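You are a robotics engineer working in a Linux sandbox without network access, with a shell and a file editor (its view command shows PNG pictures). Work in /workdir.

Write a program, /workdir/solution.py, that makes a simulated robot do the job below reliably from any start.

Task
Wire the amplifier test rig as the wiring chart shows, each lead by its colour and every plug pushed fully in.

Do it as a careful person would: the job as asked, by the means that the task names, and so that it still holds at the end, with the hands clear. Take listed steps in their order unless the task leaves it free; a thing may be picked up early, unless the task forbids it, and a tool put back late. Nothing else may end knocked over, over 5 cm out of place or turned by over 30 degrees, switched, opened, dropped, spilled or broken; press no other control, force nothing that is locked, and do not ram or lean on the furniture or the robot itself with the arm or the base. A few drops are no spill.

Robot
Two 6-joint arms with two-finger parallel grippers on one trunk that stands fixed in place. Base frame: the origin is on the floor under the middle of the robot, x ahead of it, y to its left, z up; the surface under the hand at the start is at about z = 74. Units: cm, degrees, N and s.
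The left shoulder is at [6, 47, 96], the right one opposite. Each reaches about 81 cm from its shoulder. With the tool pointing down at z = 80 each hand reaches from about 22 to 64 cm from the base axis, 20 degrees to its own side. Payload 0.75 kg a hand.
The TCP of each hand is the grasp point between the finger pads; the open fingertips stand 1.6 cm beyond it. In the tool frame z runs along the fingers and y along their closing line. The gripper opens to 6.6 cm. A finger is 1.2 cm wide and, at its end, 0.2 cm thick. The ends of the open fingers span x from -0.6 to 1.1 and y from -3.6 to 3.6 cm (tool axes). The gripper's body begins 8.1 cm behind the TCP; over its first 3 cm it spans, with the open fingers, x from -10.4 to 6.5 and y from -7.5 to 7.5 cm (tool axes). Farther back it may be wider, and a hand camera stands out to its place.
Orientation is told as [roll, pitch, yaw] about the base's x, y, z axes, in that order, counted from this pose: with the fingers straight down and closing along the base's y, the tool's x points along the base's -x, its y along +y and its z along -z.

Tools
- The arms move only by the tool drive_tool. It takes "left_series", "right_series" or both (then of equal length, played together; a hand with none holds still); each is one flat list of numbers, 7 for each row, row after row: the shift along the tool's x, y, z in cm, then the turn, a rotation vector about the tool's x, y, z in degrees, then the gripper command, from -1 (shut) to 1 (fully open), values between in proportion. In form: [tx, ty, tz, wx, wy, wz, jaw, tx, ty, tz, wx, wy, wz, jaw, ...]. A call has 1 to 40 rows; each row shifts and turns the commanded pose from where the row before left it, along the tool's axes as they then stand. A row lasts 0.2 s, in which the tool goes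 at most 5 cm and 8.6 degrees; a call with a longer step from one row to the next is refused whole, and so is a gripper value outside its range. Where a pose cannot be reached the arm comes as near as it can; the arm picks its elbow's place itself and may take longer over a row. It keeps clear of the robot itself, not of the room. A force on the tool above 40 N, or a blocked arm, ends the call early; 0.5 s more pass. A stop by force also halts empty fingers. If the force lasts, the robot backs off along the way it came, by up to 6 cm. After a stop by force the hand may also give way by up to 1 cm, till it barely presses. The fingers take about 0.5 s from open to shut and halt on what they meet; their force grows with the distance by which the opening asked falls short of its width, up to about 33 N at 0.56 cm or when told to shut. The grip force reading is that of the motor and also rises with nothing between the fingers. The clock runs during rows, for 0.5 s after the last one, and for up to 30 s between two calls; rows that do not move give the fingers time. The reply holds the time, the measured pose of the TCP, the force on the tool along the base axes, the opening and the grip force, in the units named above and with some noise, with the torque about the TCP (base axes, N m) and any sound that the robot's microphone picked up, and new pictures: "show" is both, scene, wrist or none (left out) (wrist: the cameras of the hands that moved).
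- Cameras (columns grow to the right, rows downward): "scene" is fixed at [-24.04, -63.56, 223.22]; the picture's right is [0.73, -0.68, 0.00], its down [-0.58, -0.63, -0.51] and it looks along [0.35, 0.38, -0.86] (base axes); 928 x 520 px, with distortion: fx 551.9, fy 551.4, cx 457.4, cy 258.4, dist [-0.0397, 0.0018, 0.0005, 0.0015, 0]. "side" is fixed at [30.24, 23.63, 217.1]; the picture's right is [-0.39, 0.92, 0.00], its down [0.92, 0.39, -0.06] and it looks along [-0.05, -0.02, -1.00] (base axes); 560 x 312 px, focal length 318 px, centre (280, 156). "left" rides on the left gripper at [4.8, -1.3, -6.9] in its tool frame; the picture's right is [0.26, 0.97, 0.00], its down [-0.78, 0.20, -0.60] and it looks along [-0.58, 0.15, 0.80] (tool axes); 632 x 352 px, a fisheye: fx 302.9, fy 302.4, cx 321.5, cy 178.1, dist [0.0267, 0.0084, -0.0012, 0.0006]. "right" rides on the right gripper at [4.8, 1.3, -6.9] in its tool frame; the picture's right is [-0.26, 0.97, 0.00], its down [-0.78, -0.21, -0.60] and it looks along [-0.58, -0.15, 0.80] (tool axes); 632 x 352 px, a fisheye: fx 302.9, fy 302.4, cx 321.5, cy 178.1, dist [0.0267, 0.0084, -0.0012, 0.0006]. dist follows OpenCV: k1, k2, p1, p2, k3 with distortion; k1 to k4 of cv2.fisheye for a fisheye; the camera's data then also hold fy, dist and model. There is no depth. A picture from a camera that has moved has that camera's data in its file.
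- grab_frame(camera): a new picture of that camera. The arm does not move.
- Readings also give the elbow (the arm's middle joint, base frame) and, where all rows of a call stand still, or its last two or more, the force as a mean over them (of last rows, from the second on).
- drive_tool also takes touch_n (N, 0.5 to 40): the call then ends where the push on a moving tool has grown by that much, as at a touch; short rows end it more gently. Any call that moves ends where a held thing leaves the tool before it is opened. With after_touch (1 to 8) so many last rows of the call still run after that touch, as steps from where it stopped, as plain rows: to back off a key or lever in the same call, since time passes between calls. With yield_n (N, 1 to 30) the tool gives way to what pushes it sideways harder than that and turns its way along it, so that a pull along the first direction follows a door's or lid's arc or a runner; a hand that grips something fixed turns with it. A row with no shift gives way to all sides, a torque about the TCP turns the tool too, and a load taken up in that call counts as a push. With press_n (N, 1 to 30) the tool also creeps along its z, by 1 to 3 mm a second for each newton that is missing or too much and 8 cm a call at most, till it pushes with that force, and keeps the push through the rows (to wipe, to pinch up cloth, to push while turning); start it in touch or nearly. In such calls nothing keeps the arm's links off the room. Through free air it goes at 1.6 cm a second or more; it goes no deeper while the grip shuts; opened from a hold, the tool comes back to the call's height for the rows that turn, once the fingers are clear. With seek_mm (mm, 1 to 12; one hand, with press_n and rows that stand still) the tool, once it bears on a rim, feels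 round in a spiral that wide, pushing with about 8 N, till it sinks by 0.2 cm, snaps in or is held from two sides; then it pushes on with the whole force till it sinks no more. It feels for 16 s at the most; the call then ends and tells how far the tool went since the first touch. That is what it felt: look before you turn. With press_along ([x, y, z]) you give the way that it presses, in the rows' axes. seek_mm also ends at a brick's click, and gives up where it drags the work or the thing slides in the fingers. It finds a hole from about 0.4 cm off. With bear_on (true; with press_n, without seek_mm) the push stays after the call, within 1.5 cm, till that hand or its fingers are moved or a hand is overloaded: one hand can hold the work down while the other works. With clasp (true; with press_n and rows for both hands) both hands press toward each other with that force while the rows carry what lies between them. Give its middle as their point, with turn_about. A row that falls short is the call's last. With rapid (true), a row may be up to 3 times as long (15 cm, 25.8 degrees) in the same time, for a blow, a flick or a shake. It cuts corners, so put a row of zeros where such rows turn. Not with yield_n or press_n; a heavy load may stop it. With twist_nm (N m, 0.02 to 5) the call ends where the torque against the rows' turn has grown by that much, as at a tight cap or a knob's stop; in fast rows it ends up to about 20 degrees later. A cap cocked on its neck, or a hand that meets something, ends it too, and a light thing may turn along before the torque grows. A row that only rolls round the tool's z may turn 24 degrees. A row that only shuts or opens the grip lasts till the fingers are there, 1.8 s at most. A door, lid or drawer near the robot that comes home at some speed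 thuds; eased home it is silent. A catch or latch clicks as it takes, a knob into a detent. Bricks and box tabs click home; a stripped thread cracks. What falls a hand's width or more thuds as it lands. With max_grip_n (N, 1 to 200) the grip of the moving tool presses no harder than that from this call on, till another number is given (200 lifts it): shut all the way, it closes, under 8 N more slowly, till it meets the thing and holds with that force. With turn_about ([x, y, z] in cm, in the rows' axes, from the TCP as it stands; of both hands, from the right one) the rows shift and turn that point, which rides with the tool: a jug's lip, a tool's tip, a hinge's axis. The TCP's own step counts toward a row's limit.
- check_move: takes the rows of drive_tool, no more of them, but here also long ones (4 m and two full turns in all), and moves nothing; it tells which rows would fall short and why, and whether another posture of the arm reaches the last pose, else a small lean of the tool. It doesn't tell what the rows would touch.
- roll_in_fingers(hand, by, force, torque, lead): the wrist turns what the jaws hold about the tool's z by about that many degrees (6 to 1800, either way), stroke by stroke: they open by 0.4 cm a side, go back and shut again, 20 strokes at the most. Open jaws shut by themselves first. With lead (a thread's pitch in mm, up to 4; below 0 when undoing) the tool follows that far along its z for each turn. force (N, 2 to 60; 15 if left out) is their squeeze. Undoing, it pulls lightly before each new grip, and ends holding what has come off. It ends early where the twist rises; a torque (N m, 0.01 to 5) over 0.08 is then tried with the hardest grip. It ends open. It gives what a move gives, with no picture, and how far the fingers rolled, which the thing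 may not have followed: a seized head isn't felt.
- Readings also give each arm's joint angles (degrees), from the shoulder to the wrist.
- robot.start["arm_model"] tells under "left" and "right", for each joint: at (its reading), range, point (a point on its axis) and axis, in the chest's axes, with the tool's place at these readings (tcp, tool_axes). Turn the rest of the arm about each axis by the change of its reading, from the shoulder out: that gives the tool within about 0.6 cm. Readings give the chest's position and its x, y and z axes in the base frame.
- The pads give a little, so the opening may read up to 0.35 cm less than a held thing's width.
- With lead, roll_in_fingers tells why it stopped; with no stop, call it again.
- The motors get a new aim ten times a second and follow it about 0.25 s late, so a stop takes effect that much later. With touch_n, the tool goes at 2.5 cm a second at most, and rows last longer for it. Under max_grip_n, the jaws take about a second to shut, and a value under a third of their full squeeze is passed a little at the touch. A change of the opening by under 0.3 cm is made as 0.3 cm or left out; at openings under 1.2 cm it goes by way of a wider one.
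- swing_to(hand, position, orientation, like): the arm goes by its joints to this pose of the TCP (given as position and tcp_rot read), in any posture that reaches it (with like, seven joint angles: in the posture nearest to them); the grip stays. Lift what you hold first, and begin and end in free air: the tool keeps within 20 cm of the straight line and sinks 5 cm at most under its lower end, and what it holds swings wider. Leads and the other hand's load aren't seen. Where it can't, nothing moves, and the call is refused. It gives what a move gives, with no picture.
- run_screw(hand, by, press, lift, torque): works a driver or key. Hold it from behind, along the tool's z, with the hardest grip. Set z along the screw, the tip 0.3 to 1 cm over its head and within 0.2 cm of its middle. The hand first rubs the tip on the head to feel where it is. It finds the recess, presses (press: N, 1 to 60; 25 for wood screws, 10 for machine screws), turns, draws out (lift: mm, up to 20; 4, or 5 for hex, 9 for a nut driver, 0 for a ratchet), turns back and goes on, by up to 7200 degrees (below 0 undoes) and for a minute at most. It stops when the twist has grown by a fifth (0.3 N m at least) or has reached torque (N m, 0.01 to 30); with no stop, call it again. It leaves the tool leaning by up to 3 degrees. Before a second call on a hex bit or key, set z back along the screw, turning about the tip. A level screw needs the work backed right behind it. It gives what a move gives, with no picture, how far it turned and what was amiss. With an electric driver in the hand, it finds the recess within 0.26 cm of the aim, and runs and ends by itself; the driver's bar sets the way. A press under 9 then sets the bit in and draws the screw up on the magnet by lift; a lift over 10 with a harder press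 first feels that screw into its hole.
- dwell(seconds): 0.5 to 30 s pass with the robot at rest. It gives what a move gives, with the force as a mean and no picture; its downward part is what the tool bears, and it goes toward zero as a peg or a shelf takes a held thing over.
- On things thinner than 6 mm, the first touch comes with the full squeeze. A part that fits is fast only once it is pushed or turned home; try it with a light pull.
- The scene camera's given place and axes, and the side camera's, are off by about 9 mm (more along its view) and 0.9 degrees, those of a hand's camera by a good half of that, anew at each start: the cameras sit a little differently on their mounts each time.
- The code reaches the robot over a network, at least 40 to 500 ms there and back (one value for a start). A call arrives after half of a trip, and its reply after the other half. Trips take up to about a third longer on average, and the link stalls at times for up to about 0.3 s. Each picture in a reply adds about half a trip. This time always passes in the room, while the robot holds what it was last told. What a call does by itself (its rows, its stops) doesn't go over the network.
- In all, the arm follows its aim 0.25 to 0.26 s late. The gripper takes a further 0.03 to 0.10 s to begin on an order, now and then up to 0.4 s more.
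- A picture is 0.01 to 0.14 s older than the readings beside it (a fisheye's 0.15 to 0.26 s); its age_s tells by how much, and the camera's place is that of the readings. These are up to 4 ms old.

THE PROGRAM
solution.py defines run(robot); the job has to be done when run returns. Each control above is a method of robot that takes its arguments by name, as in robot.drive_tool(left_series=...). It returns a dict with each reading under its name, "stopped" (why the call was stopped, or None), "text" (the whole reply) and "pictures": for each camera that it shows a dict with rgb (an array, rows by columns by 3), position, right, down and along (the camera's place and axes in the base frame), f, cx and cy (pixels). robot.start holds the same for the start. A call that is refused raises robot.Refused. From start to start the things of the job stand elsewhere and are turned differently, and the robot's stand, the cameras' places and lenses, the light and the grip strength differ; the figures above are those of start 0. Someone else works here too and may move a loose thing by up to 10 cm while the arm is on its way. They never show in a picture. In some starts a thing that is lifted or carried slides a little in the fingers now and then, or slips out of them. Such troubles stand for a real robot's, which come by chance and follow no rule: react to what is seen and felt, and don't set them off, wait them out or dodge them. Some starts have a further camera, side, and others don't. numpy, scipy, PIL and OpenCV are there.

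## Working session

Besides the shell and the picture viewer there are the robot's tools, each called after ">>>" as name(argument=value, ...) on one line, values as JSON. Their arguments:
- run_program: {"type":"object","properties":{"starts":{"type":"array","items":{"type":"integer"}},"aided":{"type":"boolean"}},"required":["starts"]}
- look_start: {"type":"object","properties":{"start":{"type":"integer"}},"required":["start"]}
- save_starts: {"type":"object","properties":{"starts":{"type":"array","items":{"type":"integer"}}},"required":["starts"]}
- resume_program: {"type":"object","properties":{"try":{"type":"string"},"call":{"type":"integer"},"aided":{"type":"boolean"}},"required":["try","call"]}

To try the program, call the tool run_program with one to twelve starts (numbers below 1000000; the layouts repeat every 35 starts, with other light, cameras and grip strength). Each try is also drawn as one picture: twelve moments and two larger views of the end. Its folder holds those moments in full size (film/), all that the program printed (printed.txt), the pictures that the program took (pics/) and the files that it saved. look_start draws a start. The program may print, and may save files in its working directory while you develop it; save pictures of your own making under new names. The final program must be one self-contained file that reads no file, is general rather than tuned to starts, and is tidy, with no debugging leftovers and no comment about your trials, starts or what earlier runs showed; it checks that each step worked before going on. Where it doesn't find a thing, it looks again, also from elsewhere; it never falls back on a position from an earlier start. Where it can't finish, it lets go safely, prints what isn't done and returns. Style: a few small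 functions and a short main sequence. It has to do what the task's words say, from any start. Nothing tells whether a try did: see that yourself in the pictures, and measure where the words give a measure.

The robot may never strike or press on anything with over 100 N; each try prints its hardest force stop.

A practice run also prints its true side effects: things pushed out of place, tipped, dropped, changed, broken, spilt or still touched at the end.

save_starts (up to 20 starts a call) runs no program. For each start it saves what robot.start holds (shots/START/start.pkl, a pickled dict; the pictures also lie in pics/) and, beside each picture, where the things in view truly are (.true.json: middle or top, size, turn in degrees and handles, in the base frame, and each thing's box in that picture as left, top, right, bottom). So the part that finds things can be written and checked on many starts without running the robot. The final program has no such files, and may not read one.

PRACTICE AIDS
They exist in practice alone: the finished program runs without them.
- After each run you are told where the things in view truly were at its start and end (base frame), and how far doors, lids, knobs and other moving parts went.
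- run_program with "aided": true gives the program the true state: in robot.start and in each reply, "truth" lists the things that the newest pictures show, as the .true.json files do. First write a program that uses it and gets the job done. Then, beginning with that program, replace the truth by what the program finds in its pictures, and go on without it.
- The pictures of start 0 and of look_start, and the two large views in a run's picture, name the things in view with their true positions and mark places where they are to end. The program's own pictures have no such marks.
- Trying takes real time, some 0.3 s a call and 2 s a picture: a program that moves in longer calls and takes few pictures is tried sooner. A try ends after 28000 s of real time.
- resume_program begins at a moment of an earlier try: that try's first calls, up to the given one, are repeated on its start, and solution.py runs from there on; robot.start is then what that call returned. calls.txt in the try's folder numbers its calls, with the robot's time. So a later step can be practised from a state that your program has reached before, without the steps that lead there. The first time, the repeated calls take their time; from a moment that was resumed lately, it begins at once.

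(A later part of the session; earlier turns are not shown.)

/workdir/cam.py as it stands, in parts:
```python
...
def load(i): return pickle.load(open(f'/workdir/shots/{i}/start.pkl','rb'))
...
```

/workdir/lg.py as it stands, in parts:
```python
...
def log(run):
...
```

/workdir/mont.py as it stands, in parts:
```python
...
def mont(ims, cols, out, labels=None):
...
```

```bash
cd /workdir && cat src/30_plugs.py
```

```text
# ---------------------------------------------------------------- finding plugs

PIXEL = .1
# Tones of each lead and of a gilt pin against the table top.
LOOKS = {'black': (-.95, -.04, .02), 'red': (-.58, .8, .4), 'yellow': (-.27, .92, -.33),
         'green': (-.6, .03, -.42), 'blue': (-.45, -.8, .06), 'white': (.18, -.03, 0), 'pin': (-.3, .25, -.08)}
Plug = namedtuple('Plug', 'score pose')


def patch(xs, ys):
    """Points that fill the range xs at the distances ys on both sides of a plug's axis."""
    return grid(np.arange(xs[0], xs[1] + .01, .15), np.r_[ys, np.negative(ys)]).reshape(-1, 2)


BODY, TAIL, PIN = patch((.08, 2.7), (.1, .3, .45)), patch((-1.2, -.15), (.05,)), patch((3, 4.1), (.05,))
BESIDE = patch((0, 2.7), (.7, .9, 1.1))
ENDS = np.r_[patch((2.85, 3.5), (.3, .45)), patch((-.75, -.15), (.5, .65)), patch((4.6, 5), (.1,))]


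def likeness(contrast, colour):
    """How much (0..1) each pixel's contrast with the table is that of the colour."""
    weights = (1, 1.5, 2) if colour in ('black', 'white') else (.35, 1, 1.5)
    look, contrast = np.multiply(LOOKS[colour], weights), contrast * weights
    along = contrast @ unit(look)
    across = norm(contrast - along[..., None] * unit(look), axis=-1)
    return (np.clip(along / norm(look) * 2.5 - .8, 0, 1)
            * np.clip(2 - across / (.05 + .25 * np.abs(along)), 0, 1)).astype(np.float32)


def table_contrast(view, corner, size):
    """The picture redrawn at the height of a lying plug's axis, as contrast with the table round about."""
    axes = [c + np.arange(0, s, PIXEL) for c, s in zip(corner, size)]
    points = placed(inv(view.camera), grid(*axes, [TABLE + .55])[:, :, 0])
    uv = view.pixels(points)
    image, seen = sample(view.tones, uv), (sample(view.free, uv)[..., 0] > .9) & (norm(points, axis=-1) < 48)
    sparse = np.pad(np.where(seen[..., None], image, np.inf)[3::6, 3::6], ((5, 5), (5, 5), (0, 0)), 'edge')
    windows = np.lib.stride_tricks.sliding_window_view(sparse, (11, 11), (0, 1))
    ranked = np.sort(windows.reshape(*windows.shape[:3], -1))
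    rank = (np.isfinite(ranked).sum(-1) * (.6, .5, .5)).astype(int)
    table = np.nan_to_num(np.take_along_axis(ranked, rank[..., None], -1)[..., 0], posinf=0)
    return (image - cv2.resize(table.astype(np.float32), image.shape[1::-1])) * seen[..., None], seen


def plug_edges(colour, eye):
    """A plug's outline as seen from `eye`, in parts: two sides, the front, two pin sides, the tail."""
    facing, change = np.arctan2(eye[2], eye[1]), np.negative(LOOKS[colour])

    def spoke(turn):
        return np.array([0, np.cos(facing + turn), np.sin(facing + turn)])

    def flank(side, x0, r0, x1, r1, change):
        out = spoke(side * np.arccos(r0 / np.hypot(*eye[1:])))
        return line((x0, 0, 0) + r0 * out, (x1, 0, 0) + r1 * out, out, change, .2)

    rim = [spoke(turn + np.pi * (eye[0] > 2.7)) for turn in (-1.1, -.9, -.7, -.5, .5, .7, .9, 1.1)]
    front = [[(2.7, 0, 0) + .56 * s, np.cross((1, 0, 0), s), (1, 0, 0), change] for s in rim]
    return ([flank(side, 0, .56, 2.7, .56, change) for side in (1, -1)] + [front]
            + [flank(side, 3.1, .2, 4.11, .2, (0, 0, 0)) for side in (1, -1)]
            + [flank(1, -1, .22, -.15, .37, change) + flank(-1, -1, .22, -.15, .37, change)])


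def fit_plug(view, slopes, colour, guess, spread):
    """The plug's pose near the guess, and how well each part of its outline shows."""
    to_camera = inv(view.camera) @ guess
    parts = plug_edges(colour, inv(to_camera)[:3, 3])
    reach = max(2, 55 / norm(to_camera[:3, 3]))
    fit = refine(view, slopes, np.concatenate(parts), to_camera, to_camera, spread, (1.35, 0, 0), (2 * reach, reach, reach))
    shown = [part.mean() for part in np.split(fit.matched, np.cumsum([len(part) for part in parts])[:-1])]
    return view.camera @ fit.to_camera, np.array(shown)


def find_plugs(view, colour, middle, reach):
    """Plugs of that colour lying on the table within `reach` of `middle`, the clearest first."""
    corner = np.subtract(middle[:2], reach + 4)
    contrast, seen = table_contrast(view, corner, (2 * reach + 8,) * 2)
    own = likeness(contrast, colour)
    pin = likeness(contrast, 'pin') if colour != 'green' else np.clip(np.abs(contrast[..., 0]) * 5, 0, 1) * (1 - own)

    def cover(image, points, poses):
        c, s = np.cos(np.radians(poses[:, 2:])), np.sin(np.radians(poses[:, 2:]))
        x, y = points[:, 0] - 1.35, points[:, 1]
        uv = np.stack([poses[:, 1:2] + s * x + c * y, poses[:, :1] + c * x - s * y], -1) / PIXEL
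        return sample(image.astype(np.float32, copy=False), uv).mean((1, 2))

    def best_of(poses):
        poses = poses.reshape(-1, 3)
        merit = sum(w * cover(image, points, poses) for w, image, points in (
            (1, own, BODY), (.3, own, TAIL), (.3, pin, PIN), (-.7, own, BESIDE), (-.5, own, ENDS)))
        return merit.max() / 1.6, poses[merit.argmax()]

    blobs = cv2.GaussianBlur(own, (0, 0), 4) - cv2.GaussianBlur(own, (0, 0), 14)
    peaks = np.argwhere((blobs > .25) & (blobs == cv2.dilate(blobs, np.ones((11, 11)))))
    coarse, fine, plugs = np.linspace(-.75, .75, 7), np.linspace(-.2, .2, 5), []
    slopes = view.slopes(.8)
    for peak in sorted(peaks, key=lambda p: -blobs[tuple(p)])[:25]:
        _, rough = best_of(grid(coarse, coarse, np.arange(0, 360, 12)) + (*peak * PIXEL, 0))
        score, (x, y, yaw) = best_of(grid(fine, fine, np.arange(-9, 10, 3)) + rough)
        at = np.array([[x, y, yaw]])
        plug = pose((*corner + (x, y), TABLE + .55), yaw=yaw) @ pose((-1.35, 0, 0))
        if score > .4 and cover(seen, np.r_[BODY, PIN], at)[0] > .9:
            plug, shown = fit_plug(view, slopes, colour, plug, (.3, .3, .01, .1, .1, 8))
            plugs.append(Plug(score, plug)); CUES.append((score, [cover(i, p, at)[0] for i, p in ((own, BODY), (own, TAIL), (pin, PIN), (own, BESIDE), (own, ENDS))], cover(contrast[..., 0], BODY, at)[0], cover(contrast[..., 1], BODY, at)[0], cover(contrast[..., 2], BODY, at)[0], [cover(contrast[..., i], PIN, at)[0] for i in range(3)], shown, plug))
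    return sorted(plugs, key=lambda plug: -plug.score)
```

```bash
cd /workdir && cat base.py kin.py lg.py show.py mont.py cam.py; cat c3.py; cat b6.py
```

```text
import numpy as np, cv2, pickle
from scipy.spatial.transform import Rotation as Rot
R0=np.diag([-1.,1,-1])
def rot(roll=0,pitch=0,yaw=0): return Rot.from_euler('xyz',[roll,pitch,yaw],degrees=True).as_matrix()@R0
class Rec:
    def __init__(s,robot):
        s.r=robot; s.start=robot.start; s.Refused=robot.Refused; s.n=0; s.f=open('log.pkl','wb'); s.dump('start',{},robot.start)
    def dump(s,name,kw,res):
        pickle.dump((name,kw,res),s.f); s.f.flush()
    def __getattr__(s,name):
        def call(**kw):
            res=getattr(s.r,name)(**kw); s.dump(name,kw,res); return res
        return call
class Arm:
    def __init__(s,robot,side):
        s.robot=robot; s.side=side; s.read(robot.start); s.cp,s.cR=s.p.copy(),s.R.copy(); s.jaw=1
    def read(s,r):
        s.last=r; s.p=np.array(r[s.side+'_position']); s.R=rot(*r[s.side+'_tcp_rot']); s.F=np.array(r[s.side+'_ft_force'])
    def go(s,p=None,R=None,step=3,turn=7,jaw=None,hold=0,show='none',**kw):
        p=s.cp if p is None else np.array(p,float); R=s.cR if R is None else R
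        if jaw is not None: s.jaw=jaw
        w=Rot.from_matrix(s.cR.T@R).as_rotvec()
        n=max(1,int(np.ceil(max(np.linalg.norm(p-s.cp)/step,np.degrees(np.linalg.norm(w))/turn))))
        rows=[];Rk=s.cR
        for k in range(n):
            rows+=list(Rk.T@(p-s.cp)/n)+list(np.degrees(w)/n)+[s.jaw]
            Rk=Rk@Rot.from_rotvec(w/n).as_matrix()
        rows+=([0]*6+[s.jaw])*hold
        r=s.robot.drive_tool(**{s.side+'_series':[float(x) for x in rows]},show=show,**kw)
        s.cp,s.cR=p.copy(),R.copy(); s.read(r)
        print(s.side,'t',r['time'],'cmd',p.round(2),'err',(s.p-p).round(2),'rerr',np.degrees(Rot.from_matrix(s.R@R.T).as_rotvec()).round(1),'F',s.F,'w',r[s.side+'_gripper_width'],r['stopped'])
        return r
def near(r,p):
    T=[t for t in r.get('truth',[]) if 'plug' in t['name']]
    if not T: return None
    t=min(T,key=lambda t:np.linalg.norm(np.array(t['centre'])-p)); return t['centre'],t['yaw'],t['tilt']
def extra(r): return ' | '.join(l for l in r['text'].split('\n') if not l.startswith(('left_','right_','chest','time','left joints','right joints')))
def lean(az,tilt): return Rot.from_euler('yz',[-tilt,az],degrees=True).as_matrix()@R0
def both(A,B,pa,pb,Ra=None,Rb=None,step=3,turn=7,hold=0,show='none',**kw):
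    T=[(a,np.array(p,float),a.cR if R is None else R) for a,p,R in ((A,pa,Ra),(B,pb,Rb))]
    W=[Rot.from_matrix(a.cR.T@R).as_rotvec() for a,p,R in T]
    n=max(1,max(int(np.ceil(max(np.linalg.norm(p-a.cp)/step,np.degrees(np.linalg.norm(w))/turn))) for (a,p,R),w in zip(T,W)))
    for (a,p,R),w in zip(T,W):
        rows=[];Rk=a.cR
        for k in range(n):
            rows+=list(Rk.T@(p-a.cp)/n)+list(np.degrees(w)/n)+[a.jaw]; Rk=Rk@Rot.from_rotvec(w/n).as_matrix()
        kw[a.side+'_series']=[float(x) for x in rows+([0]*6+[a.jaw])*hold]
    r=A.robot.drive_tool(show=show,**kw)
    for a,p,R in T:
        a.cp,a.cR=p.copy(),R.copy(); a.read(r)
        print(a.side[0],r['time'],'cmd',p.round(2),'err',(a.p-p).round(2),'rerr',np.degrees(Rot.from_matrix(a.R@R.T).as_rotvec()).round(1),'F',r.get(a.side+'_mean force',a.F),'w',r[a.side+'_gripper_width'],(r['stopped'] or '')[:40])
        if r['stopped']: a.cp,a.cR=a.p.copy(),a.R.copy()
    return r
import numpy as np
from scipy.spatial.transform import Rotation as Rot
IDX=[0,1,3,4,5,6]
def expm(w): return Rot.from_rotvec(w).as_matrix()
def logm(R): return Rot.from_matrix(R).as_rotvec()
class Chain:
    def __init__(s,m,chest=(0,0,96)):
        s.at=np.radians(np.array(m['at'])[IDX]); s.rng=np.radians(np.array(m['range'])[IDX])
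        s.pt=np.array(m['point'])[IDX]+chest; s.ax=np.array(m['axis'])[IDX]; s.ax/=np.linalg.norm(s.ax,axis=1,keepdims=True)
        s.tcp=np.array(m['tcp'])+chest; s.R=Rot.from_matrix(np.array(m['tool_axes']).T).as_matrix()
    def fk(s,q):
        R=np.eye(3);t=np.zeros(3);A=[];P=[]
        for a,p,d in zip(s.ax,s.pt,q-s.at):
            A.append(R@a);P.append(R@p+t); E=expm(a*d); t=t+R@(p-E@p); R=R@E
        x=R@s.tcp+t; A=np.array(A)
        return x,R@s.R,np.vstack([np.cross(A,x-np.array(P)).T,A.T])
    def ik(s,p,R,q):
        q=q.copy()
        for _ in range(40):
            x,Q,J=s.fk(q); e=np.r_[p-x,20*logm(R@Q.T)]; J=J*np.array([1,1,1,20,20,20])[:,None]
            if e@e<1e-8: break
            d=np.linalg.solve(J.T@J+0.05*np.eye(6),J.T@e); q+=d*min(1,0.3/np.abs(d).max())
        return q,np.sqrt(e@e)
import pickle, glob, numpy as np, cv2
def log(run):
    d=glob.glob(f'/workdir/runs/{run:03d}_*')[0] if isinstance(run,int) else run
    out=[]
    with open(d+'/log.pkl','rb') as f:
        while True:
            try: out.append(pickle.load(f))
            except EOFError: break
    return out
import sys
from lg import *; from mont import *
run=sys.argv[1]; run=int(run) if run.isdigit() else 'runs/'+run; ks=eval(sys.argv[2]); cols=int(sys.argv[3]) if len(sys.argv)>3 else 3
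sides=sys.argv[4].split(',') if len(sys.argv)>4 else ('left','right')
L=log(run); ims=[];lab=[]
for k in ks:
    r=L[k][2]; P=r.get('pictures',{sides[0]:r} if 'rgb' in r else {})
    for c,p in P.items():
        if c in sides: ims.append(p['rgb'][::-1,::-1,::-1].copy()); lab.append(f'{k} {c}')
mont(ims,cols,'v/a.png',lab)
import cv2, numpy as np, sys
def mont(ims, cols, out, labels=None):
    h=max(i.shape[0] for i in ims); w=max(i.shape[1] for i in ims)
    rows=(len(ims)+cols-1)//cols
    M=np.zeros((rows*h,cols*w,3),np.uint8)
    for k,i in enumerate(ims):
        if i.ndim==2: i=cv2.cvtColor(i,cv2.COLOR_GRAY2BGR)
        r,c=divmod(k,cols); M[r*h:r*h+i.shape[0],c*w:c*w+i.shape[1]]=i
        if labels: cv2.putText(M,str(labels[k]),(c*w+4,r*h+16),0,0.5,(0,255,255),1)
    cv2.imwrite(out,M)
import numpy as np, cv2, pickle, json
def load(i): return pickle.load(open(f'/workdir/shots/{i}/start.pkl','rb'))
def truth(i):
    return json.load(open(f'/workdir/shots/{i}/pics/000_left.true.json'))['things']
def project(p, X):
    X=np.asarray(X,float)-np.asarray(p['position'])
    x,y,z=X@np.asarray(p['right']),X@np.asarray(p['down']),X@np.asarray(p['along'])
    fy=p.get('fy',p['f']); m=p.get('model')
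    if m=='fisheye':
        r=np.hypot(x,y)+1e-12; t=np.arctan2(r,z); k=p['dist']; t2=t*t
        td=t*(1+t2*(k[0]+t2*(k[1]+t2*(k[2]+t2*k[3]))))
        u,v=x/r*td,y/r*td
    else:
        u,v=x/z,y/z
        if m=='radial':
            k1,k2,p1,p2,k3=p['dist']; r2=u*u+v*v; g=1+r2*(k1+r2*(k2+r2*k3))
            u,v=u*g+2*p1*u*v+p2*(r2+2*u*u), v*g+p1*(r2+2*v*v)+2*p2*u*v
    return np.stack([p['f']*u+p['cx'],fy*v+p['cy']],-1)
def plane(p,o,eu,ev,w,h,s):
    U,V=np.meshgrid(np.arange(w)/s,np.arange(h)/s)
    X=np.asarray(o,float)+U[...,None]*np.asarray(eu,float)+V[...,None]*np.asarray(ev,float)
    m=project(p,X).astype(np.float32)
    return cv2.remap(p['rgb'],m[...,0],m[...,1],cv2.INTER_CUBIC)
def rays(p,uv):
    uv=np.asarray(uv,float); u=(uv[...,0]-p['cx'])/p['f']; v=(uv[...,1]-p['cy'])/p.get('fy',p['f'])
    if p.get('model')=='fisheye':
        td=np.hypot(u,v)+1e-12; t=td.copy(); k=p['dist']
        for _ in range(8):
            t2=t*t; t=td/(1+t2*(k[0]+t2*(k[1]+t2*(k[2]+t2*k[3]))))
        x,y,z=u/td*np.sin(t),v/td*np.sin(t),np.cos(t)
    else: x,y,z=u,v,np.ones_like(u)
    d=x[...,None]*p['right']+y[...,None]*p['down']+z[...,None]*p['along']
    return d/np.linalg.norm(d,axis=-1,keepdims=True)
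import pickle,time,sys
exec(''.join(open('src/'+f).read() for f in('10_geometry.py','20_edges.py','30_plugs.py')))
from mont import mont
np.set_printoptions(precision=2,suppress=True,linewidth=200)
D=pickle.load(open('c1.pkl','rb')); out=[]; t0=time.time(); n=0
for (s,side,k),d in D.items():
    if k in(8,9,10,11,1,7):
        v=View(d['pic'],d['w']); v.cover_fingers(d['mount']); v.camera=d['camera']
        for c in (('black','red','yellow') if side=='left' else ('green','blue','white')):
            CUES=[]; find_plugs(v,c,(32,60 if side=='left' else -58),24); n+=1; got=[]
            for q in sorted(CUES,key=lambda q:-q[0]):
                T=q[-1]; ctr=placed(T,(1.75,0,0))
                if any(norm(ctr-g)<1.5 for g in got): continue
                got.append(ctr)
                tr=[t for t in d['truth'] if norm(np.subtract(t['centre'],ctr))<1.8]
                P=grid(np.arange(-40,40)/20,np.arange(-45,115)/20,[0])[:,:,0][...,[1,0,2]]; a=sample(v.lens['rgb'],v.pixels(placed(inv(v.camera)@T,P)))[...,::-1].copy()
                e=None if not tr else np.r_[placed(inv(T),tr[0]['centre'])[:2]-(1.75,0),(tr[0]['yaw']+90-heading(T)+180)%360-180]
                out.append((c,s,k,q,e,a))
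print((time.time()-t0)/n); pickle.dump(out,open('c3.pkl','wb'))
for c in LOOKS:
    G=[o for o in out if o[0]==c and (o[4] is not None or (c=='white' and o[3][0]>.6))]
    if not G: continue
    B=[o for o in out if o[0]==c and not any(o is g for g in G)]
    print(c,len(G),'score',np.percentile([o[3][0] for o in G],[0,5,50]),'cues',np.percentile([o[3][1] for o in G],[2,50,98],axis=0).T.round(2).tolist())
    print('   body',np.percentile([o[3][2:5] for o in G],[2,50,98],axis=0).T.round(2).tolist(),'pin',np.percentile([o[3][5] for o in G],[2,50,98],axis=0).T.round(2).tolist())
    print('   shown',np.percentile([o[3][6] for o in G],[2,10,50],axis=0).T.round(2).tolist())
    if B: print('   shownF',np.percentile([o[3][6] for o in B],[50,90,98],axis=0).T.round(2).tolist())
    if c!='white': E=np.array([o[4] for o in G]); print('   err',np.median(E,0),np.abs(E).max(0))
    print('   false',len(B),np.sort([o[3][0] for o in B])[::-1][:8])
for o in out: w=o[3][6]; o[3][1].append((w[0]+w[1]+2*w[2]+w[3]+w[4]+w[5])/7)
sel=sorted([o for o in out if o[4] is None and (o[0]!='white' or o[3][1][-1]<.45)],key=lambda o:-o[3][1][-1])[:40]+sorted([o for o in out if o[4] is not None],key=lambda o:o[3][1][-1])[:40]
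mont([o[5] for o in sel],10,'v/a.png',[f'{o[0][:3]}{o[1]}.{o[2]} {o[3][1][-1]:.2f}{"T" if o[4] is not None else ""}' for o in sel])
import pickle,time,sys,re
src=open('src/10_geometry.py').read()+open('src/20_edges.py').read(); exec(src)
from kin import *; from lg import log
np.set_printoptions(precision=2,suppress=True,linewidth=200)
mounts=pickle.load(open('mounts.pkl','rb')); D={k:d for k,d in pickle.load(open('b3.pkl','rb')).items() if d['score']>80 and d['share']>.3}
S=sorted({k[0] for k in D}); RIG=np.array([[51.2,-2.51,73.89,0.17],[46.04,-7.98,73.91,-0.18],[52.11,2.21,73.9,-0.12],[51.64,12.93,73.92,0.67],[51.54,-7.53,73.87,0.31],[51.49,6.65,73.9,-0.65],[51.91,11.97,73.91,-0.55],[41.2,2.16,73.91,-0.07]])
E0=RIG_EDGES; P=E0[:,0]; eq=lambda a,b: np.abs(a-b)<1e-6
B={}
def par(name,mask,ax): b=np.zeros_like(P); b[mask,ax]=1; B[name]=b
par('deck',eq(P[:,2],1.06)&eq(P[:,0],0),2); par('matx',eq(P[:,0],-.91),0); par('botx',eq(P[:,0],-1.25),0); par('sz',eq(P[:,0],-.05),2); par('pcbx',eq(P[:,0],.97),0)
B['deck'][eq(P[:,2],1.06),2]=1
for i,u in enumerate(UNITS):
    m=(P[:,1]<=u[0]+1e-6)&(P[:,1]>=u[1]-1e-6); par(f'top{i}',m&(eq(P[:,2],u[2])|eq(P[:,2],6.39)),2); par(f'back{i}',m&eq(P[:,0],u[3]),0)
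b=np.zeros_like(P); b[:,1]=P[:,1]/35; B['yscale']=b
names=list(B); Bm=np.array([B[n] for n in names]); c=np.zeros(len(names)); nc=len(c)
for s in S:
    L=log(f'runs/019_start{s}')
    for k,d in D.items():
        if k[0]==s: r=L[k[2]][2]; v=View(r['pictures'][k[1]],r[k[1]+'_gripper_width']); v.cover_fingers(mounts[k[:2]]); d['v']=v; d['sl']=v.slopes(1); v.tones=None; d['C']=d['to_camera']
x=np.zeros((len(S),16)); x[:,:4]=RIG
def predict(x,k,d):
    p,Q,J=d['ch'].fk(d['q']+np.radians(x[4+6*(k[1]=='right'):][:6])); T=np.eye(4); T[:3,:3],T[:3,3]=Q,p
    return inv(T@mounts[k[:2]])@pose(x[:3],yaw=x[3])
for it in range(10):
    n=nc+x.size+6*len(D); H=np.zeros((n,n)); g=np.zeros(n); E=E0.copy(); E[:,0]+=np.tensordot(c,Bm,1); R=[]
    for j,(k,d) in enumerate(D.items()):
        v,C=d['v'],d['C']; near=norm(placed(C,E[:,0]),axis=1); m=near<near.min()+30; e=E[m]
        uv,nn=project_edges(v,e,C); o,w=edge_offsets(d['sl'],uv,nn,e[:,3],2.5); w=w/(1+(o/.8)**2)**2/4
        pull=np.stack([((v.pixels(placed(C,e[:,0]+1e-3*a))-uv)*nn).sum(1) for a in np.eye(3)],1)/1e-3
        J=np.c_[np.einsum('kni,ni->nk',Bm[:,m],pull),pull,np.cross(e[:,0]-d['pivot'][:3,3],pull)]; iv=nc+x.size+6*j+np.arange(6); ix=np.r_[np.arange(nc),iv]
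        H[np.ix_(ix,ix)]+=J.T@(J*w[:,None]); g[ix]+=J.T@(w*o)
        i=S.index(k[0]); f=lambda y: difference(inv(C)@predict(y,k,d)@d['pivot'],d['pivot']); r0=f(x[i]); R.append(r0)
        J=np.c_[np.array([(f(x[i]+1e-4*a)-r0)/1e-4 for a in np.eye(16)]).T,-np.eye(6)]; ix=np.r_[nc+16*i+np.arange(16),iv]; W=1/np.array([.07]*3+[np.radians(.15)]*3)**2
        H[np.ix_(ix,ix)]+=J.T@(J*W[:,None]); g[ix]-=J.T@(W*r0)
    pw=np.r_[np.full(nc,10.),np.tile(np.r_[0,0,2500,0,1/np.tile([.9,.4,.4,2,1.5,1.5],2)**2],len(S))]; cur=np.r_[c,(x-np.r_[0,0,74,np.zeros(13)]).ravel()]
    a=np.arange(len(pw)); H[a,a]+=pw; g[a]-=pw*cur; dx=np.linalg.solve(H,g); c+=dx[:nc]; x+=dx[nc:nc+x.size].reshape(x.shape)
    for j,d in enumerate(D.values()): d['C']=d['C']@nudged(d['pivot'],dx[nc+x.size+6*j:][:6])@inv(d['pivot'])
print(dict(zip(names,c.round(2).tolist()))); R=np.array(R)*([1]*3+[57.3]*3); print(R.mean(0),R.std(0)); print(x)
pickle.dump(dict(zip(S,x)),open('b6.pkl','wb'))
```

View /workdir/start0/pics/000_scene.png

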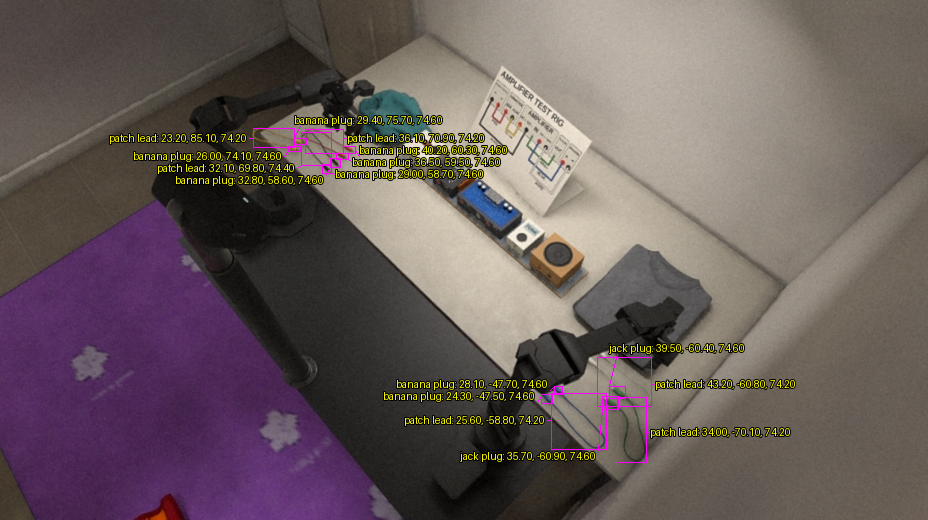

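```bash
cd /workdir && cat solution.py | tail -40; ls runs; cat b4.py; python -c "
import pickle
s=pickle.load(open('shots/0/start.pkl','rb'))
print(s.keys())
print(s['arm_model'])
print({k:(v if k!='rgb' else v.shape) for k,v in s['pictures']['left'].items()})
"
```

```text
def near(r,p):
    T=[t for t in r.get('truth',[]) if 'plug' in t['name']]
    if not T: return None
    t=min(T,key=lambda t:np.linalg.norm(np.array(t['centre'])-p)); return t['centre'],t['yaw'],t['tilt']
def extra(r): return ' | '.join(l for l in r['text'].split('\n') if not l.startswith(('left_','right_','chest','time','left joints','right joints')))
def lean(az,tilt): return Rot.from_euler('yz',[-tilt,az],degrees=True).as_matrix()@R0
def both(A,B,pa,pb,Ra=None,Rb=None,step=3,turn=7,hold=0,show='none',**kw):
    T=[(a,np.array(p,float),a.cR if R is None else R) for a,p,R in ((A,pa,Ra),(B,pb,Rb))]
    W=[Rot.from_matrix(a.cR.T@R).as_rotvec() for a,p,R in T]
    n=max(1,max(int(np.ceil(max(np.linalg.norm(p-a.cp)/step,np.degrees(np.linalg.norm(w))/turn))) for (a,p,R),w in zip(T,W)))
    for (a,p,R),w in zip(T,W):
        rows=[];Rk=a.cR
        for k in range(n):
            rows+=list(Rk.T@(p-a.cp)/n)+list(np.degrees(w)/n)+[a.jaw]; Rk=Rk@Rot.from_rotvec(w/n).as_matrix()
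        kw[a.side+'_series']=[float(x) for x in rows+([0]*6+[a.jaw])*hold]
    r=A.robot.drive_tool(show=show,**kw)
    for a,p,R in T:
        a.cp,a.cR=p.copy(),R.copy(); a.read(r)
        print(a.side[0],r['time'],'cmd',p.round(2),'err',(a.p-p).round(2),'rerr',np.degrees(Rot.from_matrix(a.R@R.T).as_rotvec()).round(1),'F',r.get(a.side+'_mean force',a.F),'w',r[a.side+'_gripper_width'],(r['stopped'] or '')[:40])
        if r['stopped']: a.cp,a.cR=a.p.copy(),a.R.copy()
    return r
def run(robot):
    robot=Rec(robot)
    L=Arm(robot,'left'); Q=Arm(robot,'right')
    def m(p,r,jaw=1,show='wrist'):
        L.jaw=Q.jaw=jaw
        both(L,Q,p,[p[0],-p[1],p[2]],rot(*r),rot(-r[0],r[1],-r[2]),step=4,turn=8,hold=2,show=show)
    m([35,32,99],(0,-5,0))
    m([42,22,93],(0,-15,-10))
    m([40,26,93],(0,-10,45),0)
    m([40,20,92],(0,-10,-45),-1)
    m([35,16,85],(-15,-25,0),0)
    m([38,30,82],(0,-25,0),-.68)
    m([36,36,88],(15,-10,0),1)
    m([26,50,96],(0,15,0),1)
    m([26,62,92],(0,15,0),1)
    m([33,62,92],(0,10,-90),1)
    m([33,62,84],(0,-15,-90),0)
    m([36,45,90],(0,-15,-60),0)
    robot.grab_frame(camera='scene')
003_start0
004_start0
005_start0
006_start0
007_start0
008_start0
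009_start0
010_start0
011_start0
012_start0
013_start0
014_start0
015_start0
016_start0
017_start0
018_start0
019_start1
019_start10
019_start14
019_start19
019_start23
019_start33
019_start34
019_start7
import pickle,time,sys
exec(open('src/10_geometry.py').read()+open('src/20_edges.py').read())
from kin import *
np.set_printoptions(precision=2,suppress=True,linewidth=200)
mounts=pickle.load(open('mounts.pkl','rb')); D={k:d for k,d in pickle.load(open('b3.pkl','rb')).items() if d['score']>110 and d['share']>.3}
S=sorted({k[0] for k in D}); A6=np.load('a6.npy')
RIG={1:(51.08,-2.82,-.25),7:(46.09,-7.96,0),14:(51.77,13.02,.5),19:(51.62,-7.66,0),33:(52.63,12.63,.3),34:(41.41,2.11,0),23:(51.46,6.63,-.5),10:(52.3,2.25,0)}
for k,d in D.items():
    x,Q,J=d['ch'].fk(d['q']); d['J']=J; T=np.eye(4); T[:3,:3],T[:3,3]=Q,x; d['T']=T
    row=A6[(A6[:,0]==k[0])&(A6[:,1]==(k[1]=='left'))&(A6[:,2]==k[2])][0]; d['lag']=row[3:9]
    com=x-Q[:,2]*10; d['g']=-(J[:3].T+np.cross(J[3:].T,com-x))[:,2]
    d['W']=inv(np.linalg.cholesky(inv(d['certainty']+1e-2*np.eye(6))+np.diag([.07]*3+[np.radians(.15)]*3)**2))
def err(x,k,d,mode):
    i=S.index(k[0]); rig=x[16*i:16*i+4]; dq=x[16*i+4+6*(k[1]=='right'):][:6].copy(); c=x[16*len(S):]
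    if mode>=1: dq[1:5]+=c[:4]*d['g'][1:5]/10
    if mode>=2: dq[3:5]+=c[4:6]*np.tanh(d['g'][3:5]/.7)
    if mode>=3: dq+=c[6:12]*np.tanh(d['lag']/.2)
    T=nudged(d['T'],d['J']@np.radians(dq)); P=pose(rig[:3],yaw=rig[3])
    return difference(inv(d['to_camera'])@inv(T@mounts[k[:2]])@P@d['pivot'],d['pivot'])
x=np.zeros(16*len(S)+12)
for i,s in enumerate(S): x[16*i:16*i+4]=*RIG[s][:2],74,RIG[s][2]
for mode in (0,1,2,3):
    def f(x):
        o=[d['W']@err(x,k,d,mode) for k,d in D.items()]
        for i in range(len(S)): o+=[[(x[16*i+2]-74)/.05],x[16*i+4:16*i+16]/np.tile([.8,.5,.5,2,2,2],2)]
        return np.concatenate(o+[x[16*len(S):]/3])
    r=least_squares(f,x,method='lm',max_nfev=700); x=r.x; E=np.array([err(x,k,d,mode) for k,d in D.items()])*([1]*3+[57.3]*3)
    print(mode,round(r.cost),'c',x[16*len(S):],'rms',np.sqrt((E**2).mean(0)),'max',np.abs(E).max(0))
    X=x[:16*len(S)].reshape(-1,16); print('  dq mean',X[:,4:].reshape(-1,6).mean(0),'sd',X[:,4:].reshape(-1,6).std(0))
    if mode==1:
        for j in (1,2,3,4,5,6,7,12): m=np.array([k[2]==j for k in D]); print('    pose',j,E[m].mean(0),E[m].std(0))
print(X[:,:4])
dict_keys(['stopped', 'text', 'time', 'left_position', 'left_tcp_rot', 'left_ft_force', 'left_torque', 'left_gripper_width', 'left_gripper_force', 'left_joint angles', 'left_elbow', 'right_position', 'right_tcp_rot', 'right_ft_force', 'right_torque', 'right_gripper_width', 'right_gripper_force', 'right_joint angles', 'right_elbow', 'chest position', 'chest axes', 'pictures', 'arm_model'])
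{'left': {'at': [14.6, -20.49, 0.0, 113.53, -0.08, 87.43, 14.52], 'range': [[-175.0, 175.0], [-104.0, 70.0], [0.0, 0.0], [2.0, 178.0], [-175.0, 175.0], [-105.0, 126.0], [-175.0, 175.0]], 'point': [[6.0, 47.0, -4.8], [6.0, 47.0, 0.0], [6.0, 47.0, 0.0], [1.24, 48.24, 30.19], [20.56, 43.21, 29.13], [30.23, 40.69, 28.6], [30.15, 40.73, 18.12]], 'axis': [[0.0, 0.0, -1.0], [0.2521, 0.9677, 0.0], [0.0, 0.0, 0.0], [0.2521, 0.9677, 0.0], [-0.9663, 0.2517, 0.053], [0.2521, 0.9677, 0.0015], [0.0075, -0.0035, 1.0]], 'slides': [False, False, False, False, False, False, False], 'tcp': [30.08, 40.76, 8.62], 'tool_axes': [[-1.0, 0.0006, 0.0068], [0.0007, 1.0, 0.0035], [-0.0068, 0.0035, -1.0]]}, 'right': {'at': [-17.71, 4.37, 0.0, 102.66, 0.0, 75.24, -17.73], 'range': [[-175.0, 175.0], [-104.0, 70.0], [0.0, 0.0], [2.0, 178.0], [-175.0, 175.0], [-105.0, 126.0], [-175.0, 175.0]], 'point': [[6.0, -47.0, -4.81], [6.0, -47.0, 0.0], [6.0, -47.0, 0.0], [13.83, -49.5, 29.46], [32.05, -55.32, 23.6], [41.16, -58.23, 20.68], [40.76, -58.1, 10.21]], 'axis': [[0.0, 0.0, 1.0], [0.3042, 0.9526, 0.0], [0.0, 0.0, 0.0], [0.3042, 0.9526, 0.0], [0.9109, -0.2909, -0.2928], [0.3042, 0.9526, -0.0001], [-0.0377, 0.012, -0.9992]], 'slides': [False, False, False, False, False, False, False], 'tcp': [40.41, -57.99, 0.72], 'tool_axes': [[-0.9993, 0.0002, 0.0369], [0.0007, 0.9999, 0.012], [-0.0369, 0.012, -0.9992]]}}
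{'position': array([ 25.42,  39.48, 111.59]), 'right': array([-0.255 ,  0.9669,  0.0047]), 'down': array([0.7798, 0.2029, 0.5924]), 'along': array([ 0.5718,  0.1547, -0.8057]), 'f': 302.9, 'cx': 321.5, 'cy': 178.1, 'fy': 302.4, 'dist': array([ 0.0267,  0.0084, -0.0012,  0.0006]), 'model': 'fisheye', 'age_s': 0.222, 'rgb': (352, 632, 3)}
```

```bash
cd /workdir && python -c "
from lg import *
for run in (14,15,17,18):
    L=log(run); print(run,len(L),[(i,list(l[2].get('pictures',{}).keys()),l[2].get('left_gripper_width')) for i,l in enumerate(L) if l[2].get('pictures')])
"; cat runs/019_start1/calls.txt | head -20; ls runs/019_start1; python - <<'E'
import json
print(json.load(open('/workdir/shots/0/pics/000_scene.true.json')).keys())
for t in json.load(open('/workdir/shots/0/pics/000_scene.true.json'))['things']: print(t)
E
```

```text
14 5 [(0, ['left'], 1.02), (1, ['left'], 1.06), (2, ['left'], 2.34), (4, ['left'], 6.56)]
15 5 [(0, ['left'], 1.02), (1, ['left'], 2.62), (2, ['left'], 2.66), (4, ['left'], 6.59)]
17 12 [(0, ['scene', 'right', 'left'], 0.0), (2, ['right', 'left'], 2.59), (3, ['right', 'left'], 2.59), (4, ['right', 'left'], 1.02), (5, ['right', 'left'], 1.02), (6, ['right', 'left'], 1.02), (7, ['right', 'left'], 1.02), (8, ['right', 'left'], 1.02), (9, ['right', 'left'], 1.02), (10, ['right', 'left'], 1.02), (11, ['right', 'left'], 1.02)]
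18 15 [(0, ['right', 'left'], 1.02), (1, ['left'], 1.02), (2, ['left'], 1.02), (3, ['left'], 1.02), (4, ['left'], 1.02), (5, ['left'], 1.02), (6, ['left'], 1.02), (7, ['left'], 1.02), (8, ['left'], 1.02), (9, ['left'], 1.02), (10, ['left'], 1.02), (11, ['left'], 1.02), (12, ['left'], 1.02), (13, ['left'], 1.02), (14, ['left'], 1.02)]
1 2.4 s drive_tool
2 4.3 s drive_tool
3 6.8 s drive_tool
4 10.4 s drive_tool
5 12.7 s drive_tool
6 14.6 s drive_tool
7 16.3 s drive_tool
8 18.4 s drive_tool
9 20.4 s drive_tool
10 23.9 s drive_tool
11 25.8 s drive_tool
12 27.9 s drive_tool
13 28.1 s grab_frame
calls.txt
film
film.png
log.pkl
pics
printed.txt
solution.py
dict_keys(['time_s', 'things'])
{'name': 'patch lead', 'centre': [36.1, 70.9, 74.2], 'corners': [[32.9, 77.2, 74.2], [36.0, 62.0, 74.6], [39.7, 62.8, 74.6], [36.1, 78.1, 74.2]], 'top_z': 74.6, 'box': [305, 129, 343, 153]}
{'name': 'banana plug', 'centre': [36.5, 59.5, 74.6], 'size': [1.1, 1.1, 5.1], 'yaw': -168.0, 'tilt': 90, 'foot_top_z': [74.0, 75.1], 'box': [336, 153, 348, 159]}
{'name': 'banana plug', 'centre': [40.2, 60.3, 74.6], 'size': [1.1, 1.1, 5.1], 'yaw': -168.0, 'tilt': 90, 'foot_top_z': [74.0, 75.1], 'box': [343, 146, 355, 153]}
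{'name': 'patch lead', 'centre': [23.2, 85.1, 74.2], 'corners': [[19.0, 91.0, 73.8], [24.9, 76.4, 74.6], [28.4, 78.0, 74.6], [22.2, 92.3, 74.0]], 'top_z': 74.6, 'box': [253, 128, 294, 147]}
{'name': 'banana plug', 'centre': [26.0, 74.1, 74.6], 'size': [1.1, 1.1, 5.1], 'yaw': -156.0, 'tilt': 90, 'foot_top_z': [74.0, 75.1], 'box': [288, 146, 300, 151]}
{'name': 'banana plug', 'centre': [29.4, 75.7, 74.6], 'size': [1.1, 1.1, 5.1], 'yaw': -156.0, 'tilt': 90, 'foot_top_z': [74.0, 75.1], 'box': [294, 138, 306, 144]}
{'name': 'patch lead', 'centre': [32.1, 69.8, 74.4], 'corners': [[29.1, 61.2, 74.6], [32.9, 61.1, 74.6], [34.6, 76.9, 74.6], [31.2, 77.2, 74.3]], 'top_z': 74.6, 'box': [301, 132, 331, 165]}
{'name': 'banana plug', 'centre': [29.0, 58.7, 74.6], 'size': [1.1, 1.1, 5.1], 'yaw': 178.0, 'tilt': 90, 'foot_top_z': [74.0, 75.1], 'box': [322, 164, 331, 173]}
{'name': 'banana plug', 'centre': [32.8, 58.6, 74.6], 'size': [1.1, 1.1, 5.1], 'yaw': 178.0, 'tilt': 90, 'foot_top_z': [74.0, 75.1], 'box': [330, 158, 340, 167]}
{'name': 'patch lead', 'centre': [34.0, -70.1, 74.2], 'corners': [[28.1, -73.7, 74.2], [30.6, -76.0, 74.2], [39.9, -63.2, 74.6], [39.8, -62.8, 74.6]], 'top_z': 74.6, 'box': [617, 397, 646, 462]}
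{'name': 'jack plug', 'centre': [35.7, -60.9, 74.6], 'size': [1.1, 1.1, 4.9], 'yaw': 8.0, 'tilt': 90, 'foot_top_z': [74.0, 75.1], 'box': [602, 396, 618, 409]}
{'name': 'jack plug', 'centre': [39.5, -60.4, 74.6], 'size': [1.1, 1.1, 4.9], 'yaw': 8.0, 'tilt': 90, 'foot_top_z': [74.0, 75.1], 'box': [609, 386, 625, 398]}
{'name': 'patch lead', 'centre': [25.6, -58.8, 74.2], 'corners': [[23.6, -65.8, 74.2], [26.9, -66.2, 74.2], [28.0, -50.2, 74.6], [24.2, -50.0, 74.6]], 'top_z': 74.6, 'box': [551, 393, 606, 449]}
{'name': 'banana plug', 'centre': [24.3, -47.5, 74.6], 'size': [1.1, 1.1, 5.1], 'yaw': -3.0, 'tilt': 90, 'foot_top_z': [74.0, 75.1], 'box': [541, 394, 552, 403]}
{'name': 'banana plug', 'centre': [28.1, -47.7, 74.6], 'size': [1.1, 1.1, 5.1], 'yaw': -3.0, 'tilt': 90, 'foot_top_z': [74.0, 75.1], 'box': [554, 386, 562, 394]}
{'name': 'patch lead', 'centre': [43.2, -60.8, 74.2], 'corners': [[41.2, -52.1, 74.6], [41.9, -67.8, 74.2], [45.0, -67.6, 74.2], [45.0, -52.1, 74.6]], 'top_z': 74.6, 'box': [597, 357, 651, 406]}
```

```bash
cd /workdir && python - <<'E'
from lg import *; from mont import *
ims=[]
for run,k in ((14,0),(14,1),(14,2),(14,4),(17,2),(17,4)):
    p=log(run)[k][2]['pictures']['left']; ims.append(p['rgb'][...,::-1].copy())
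mont(ims,2,'v/a.png',[0,1,2,3,4,5])
E
```

```text
(no output)
```

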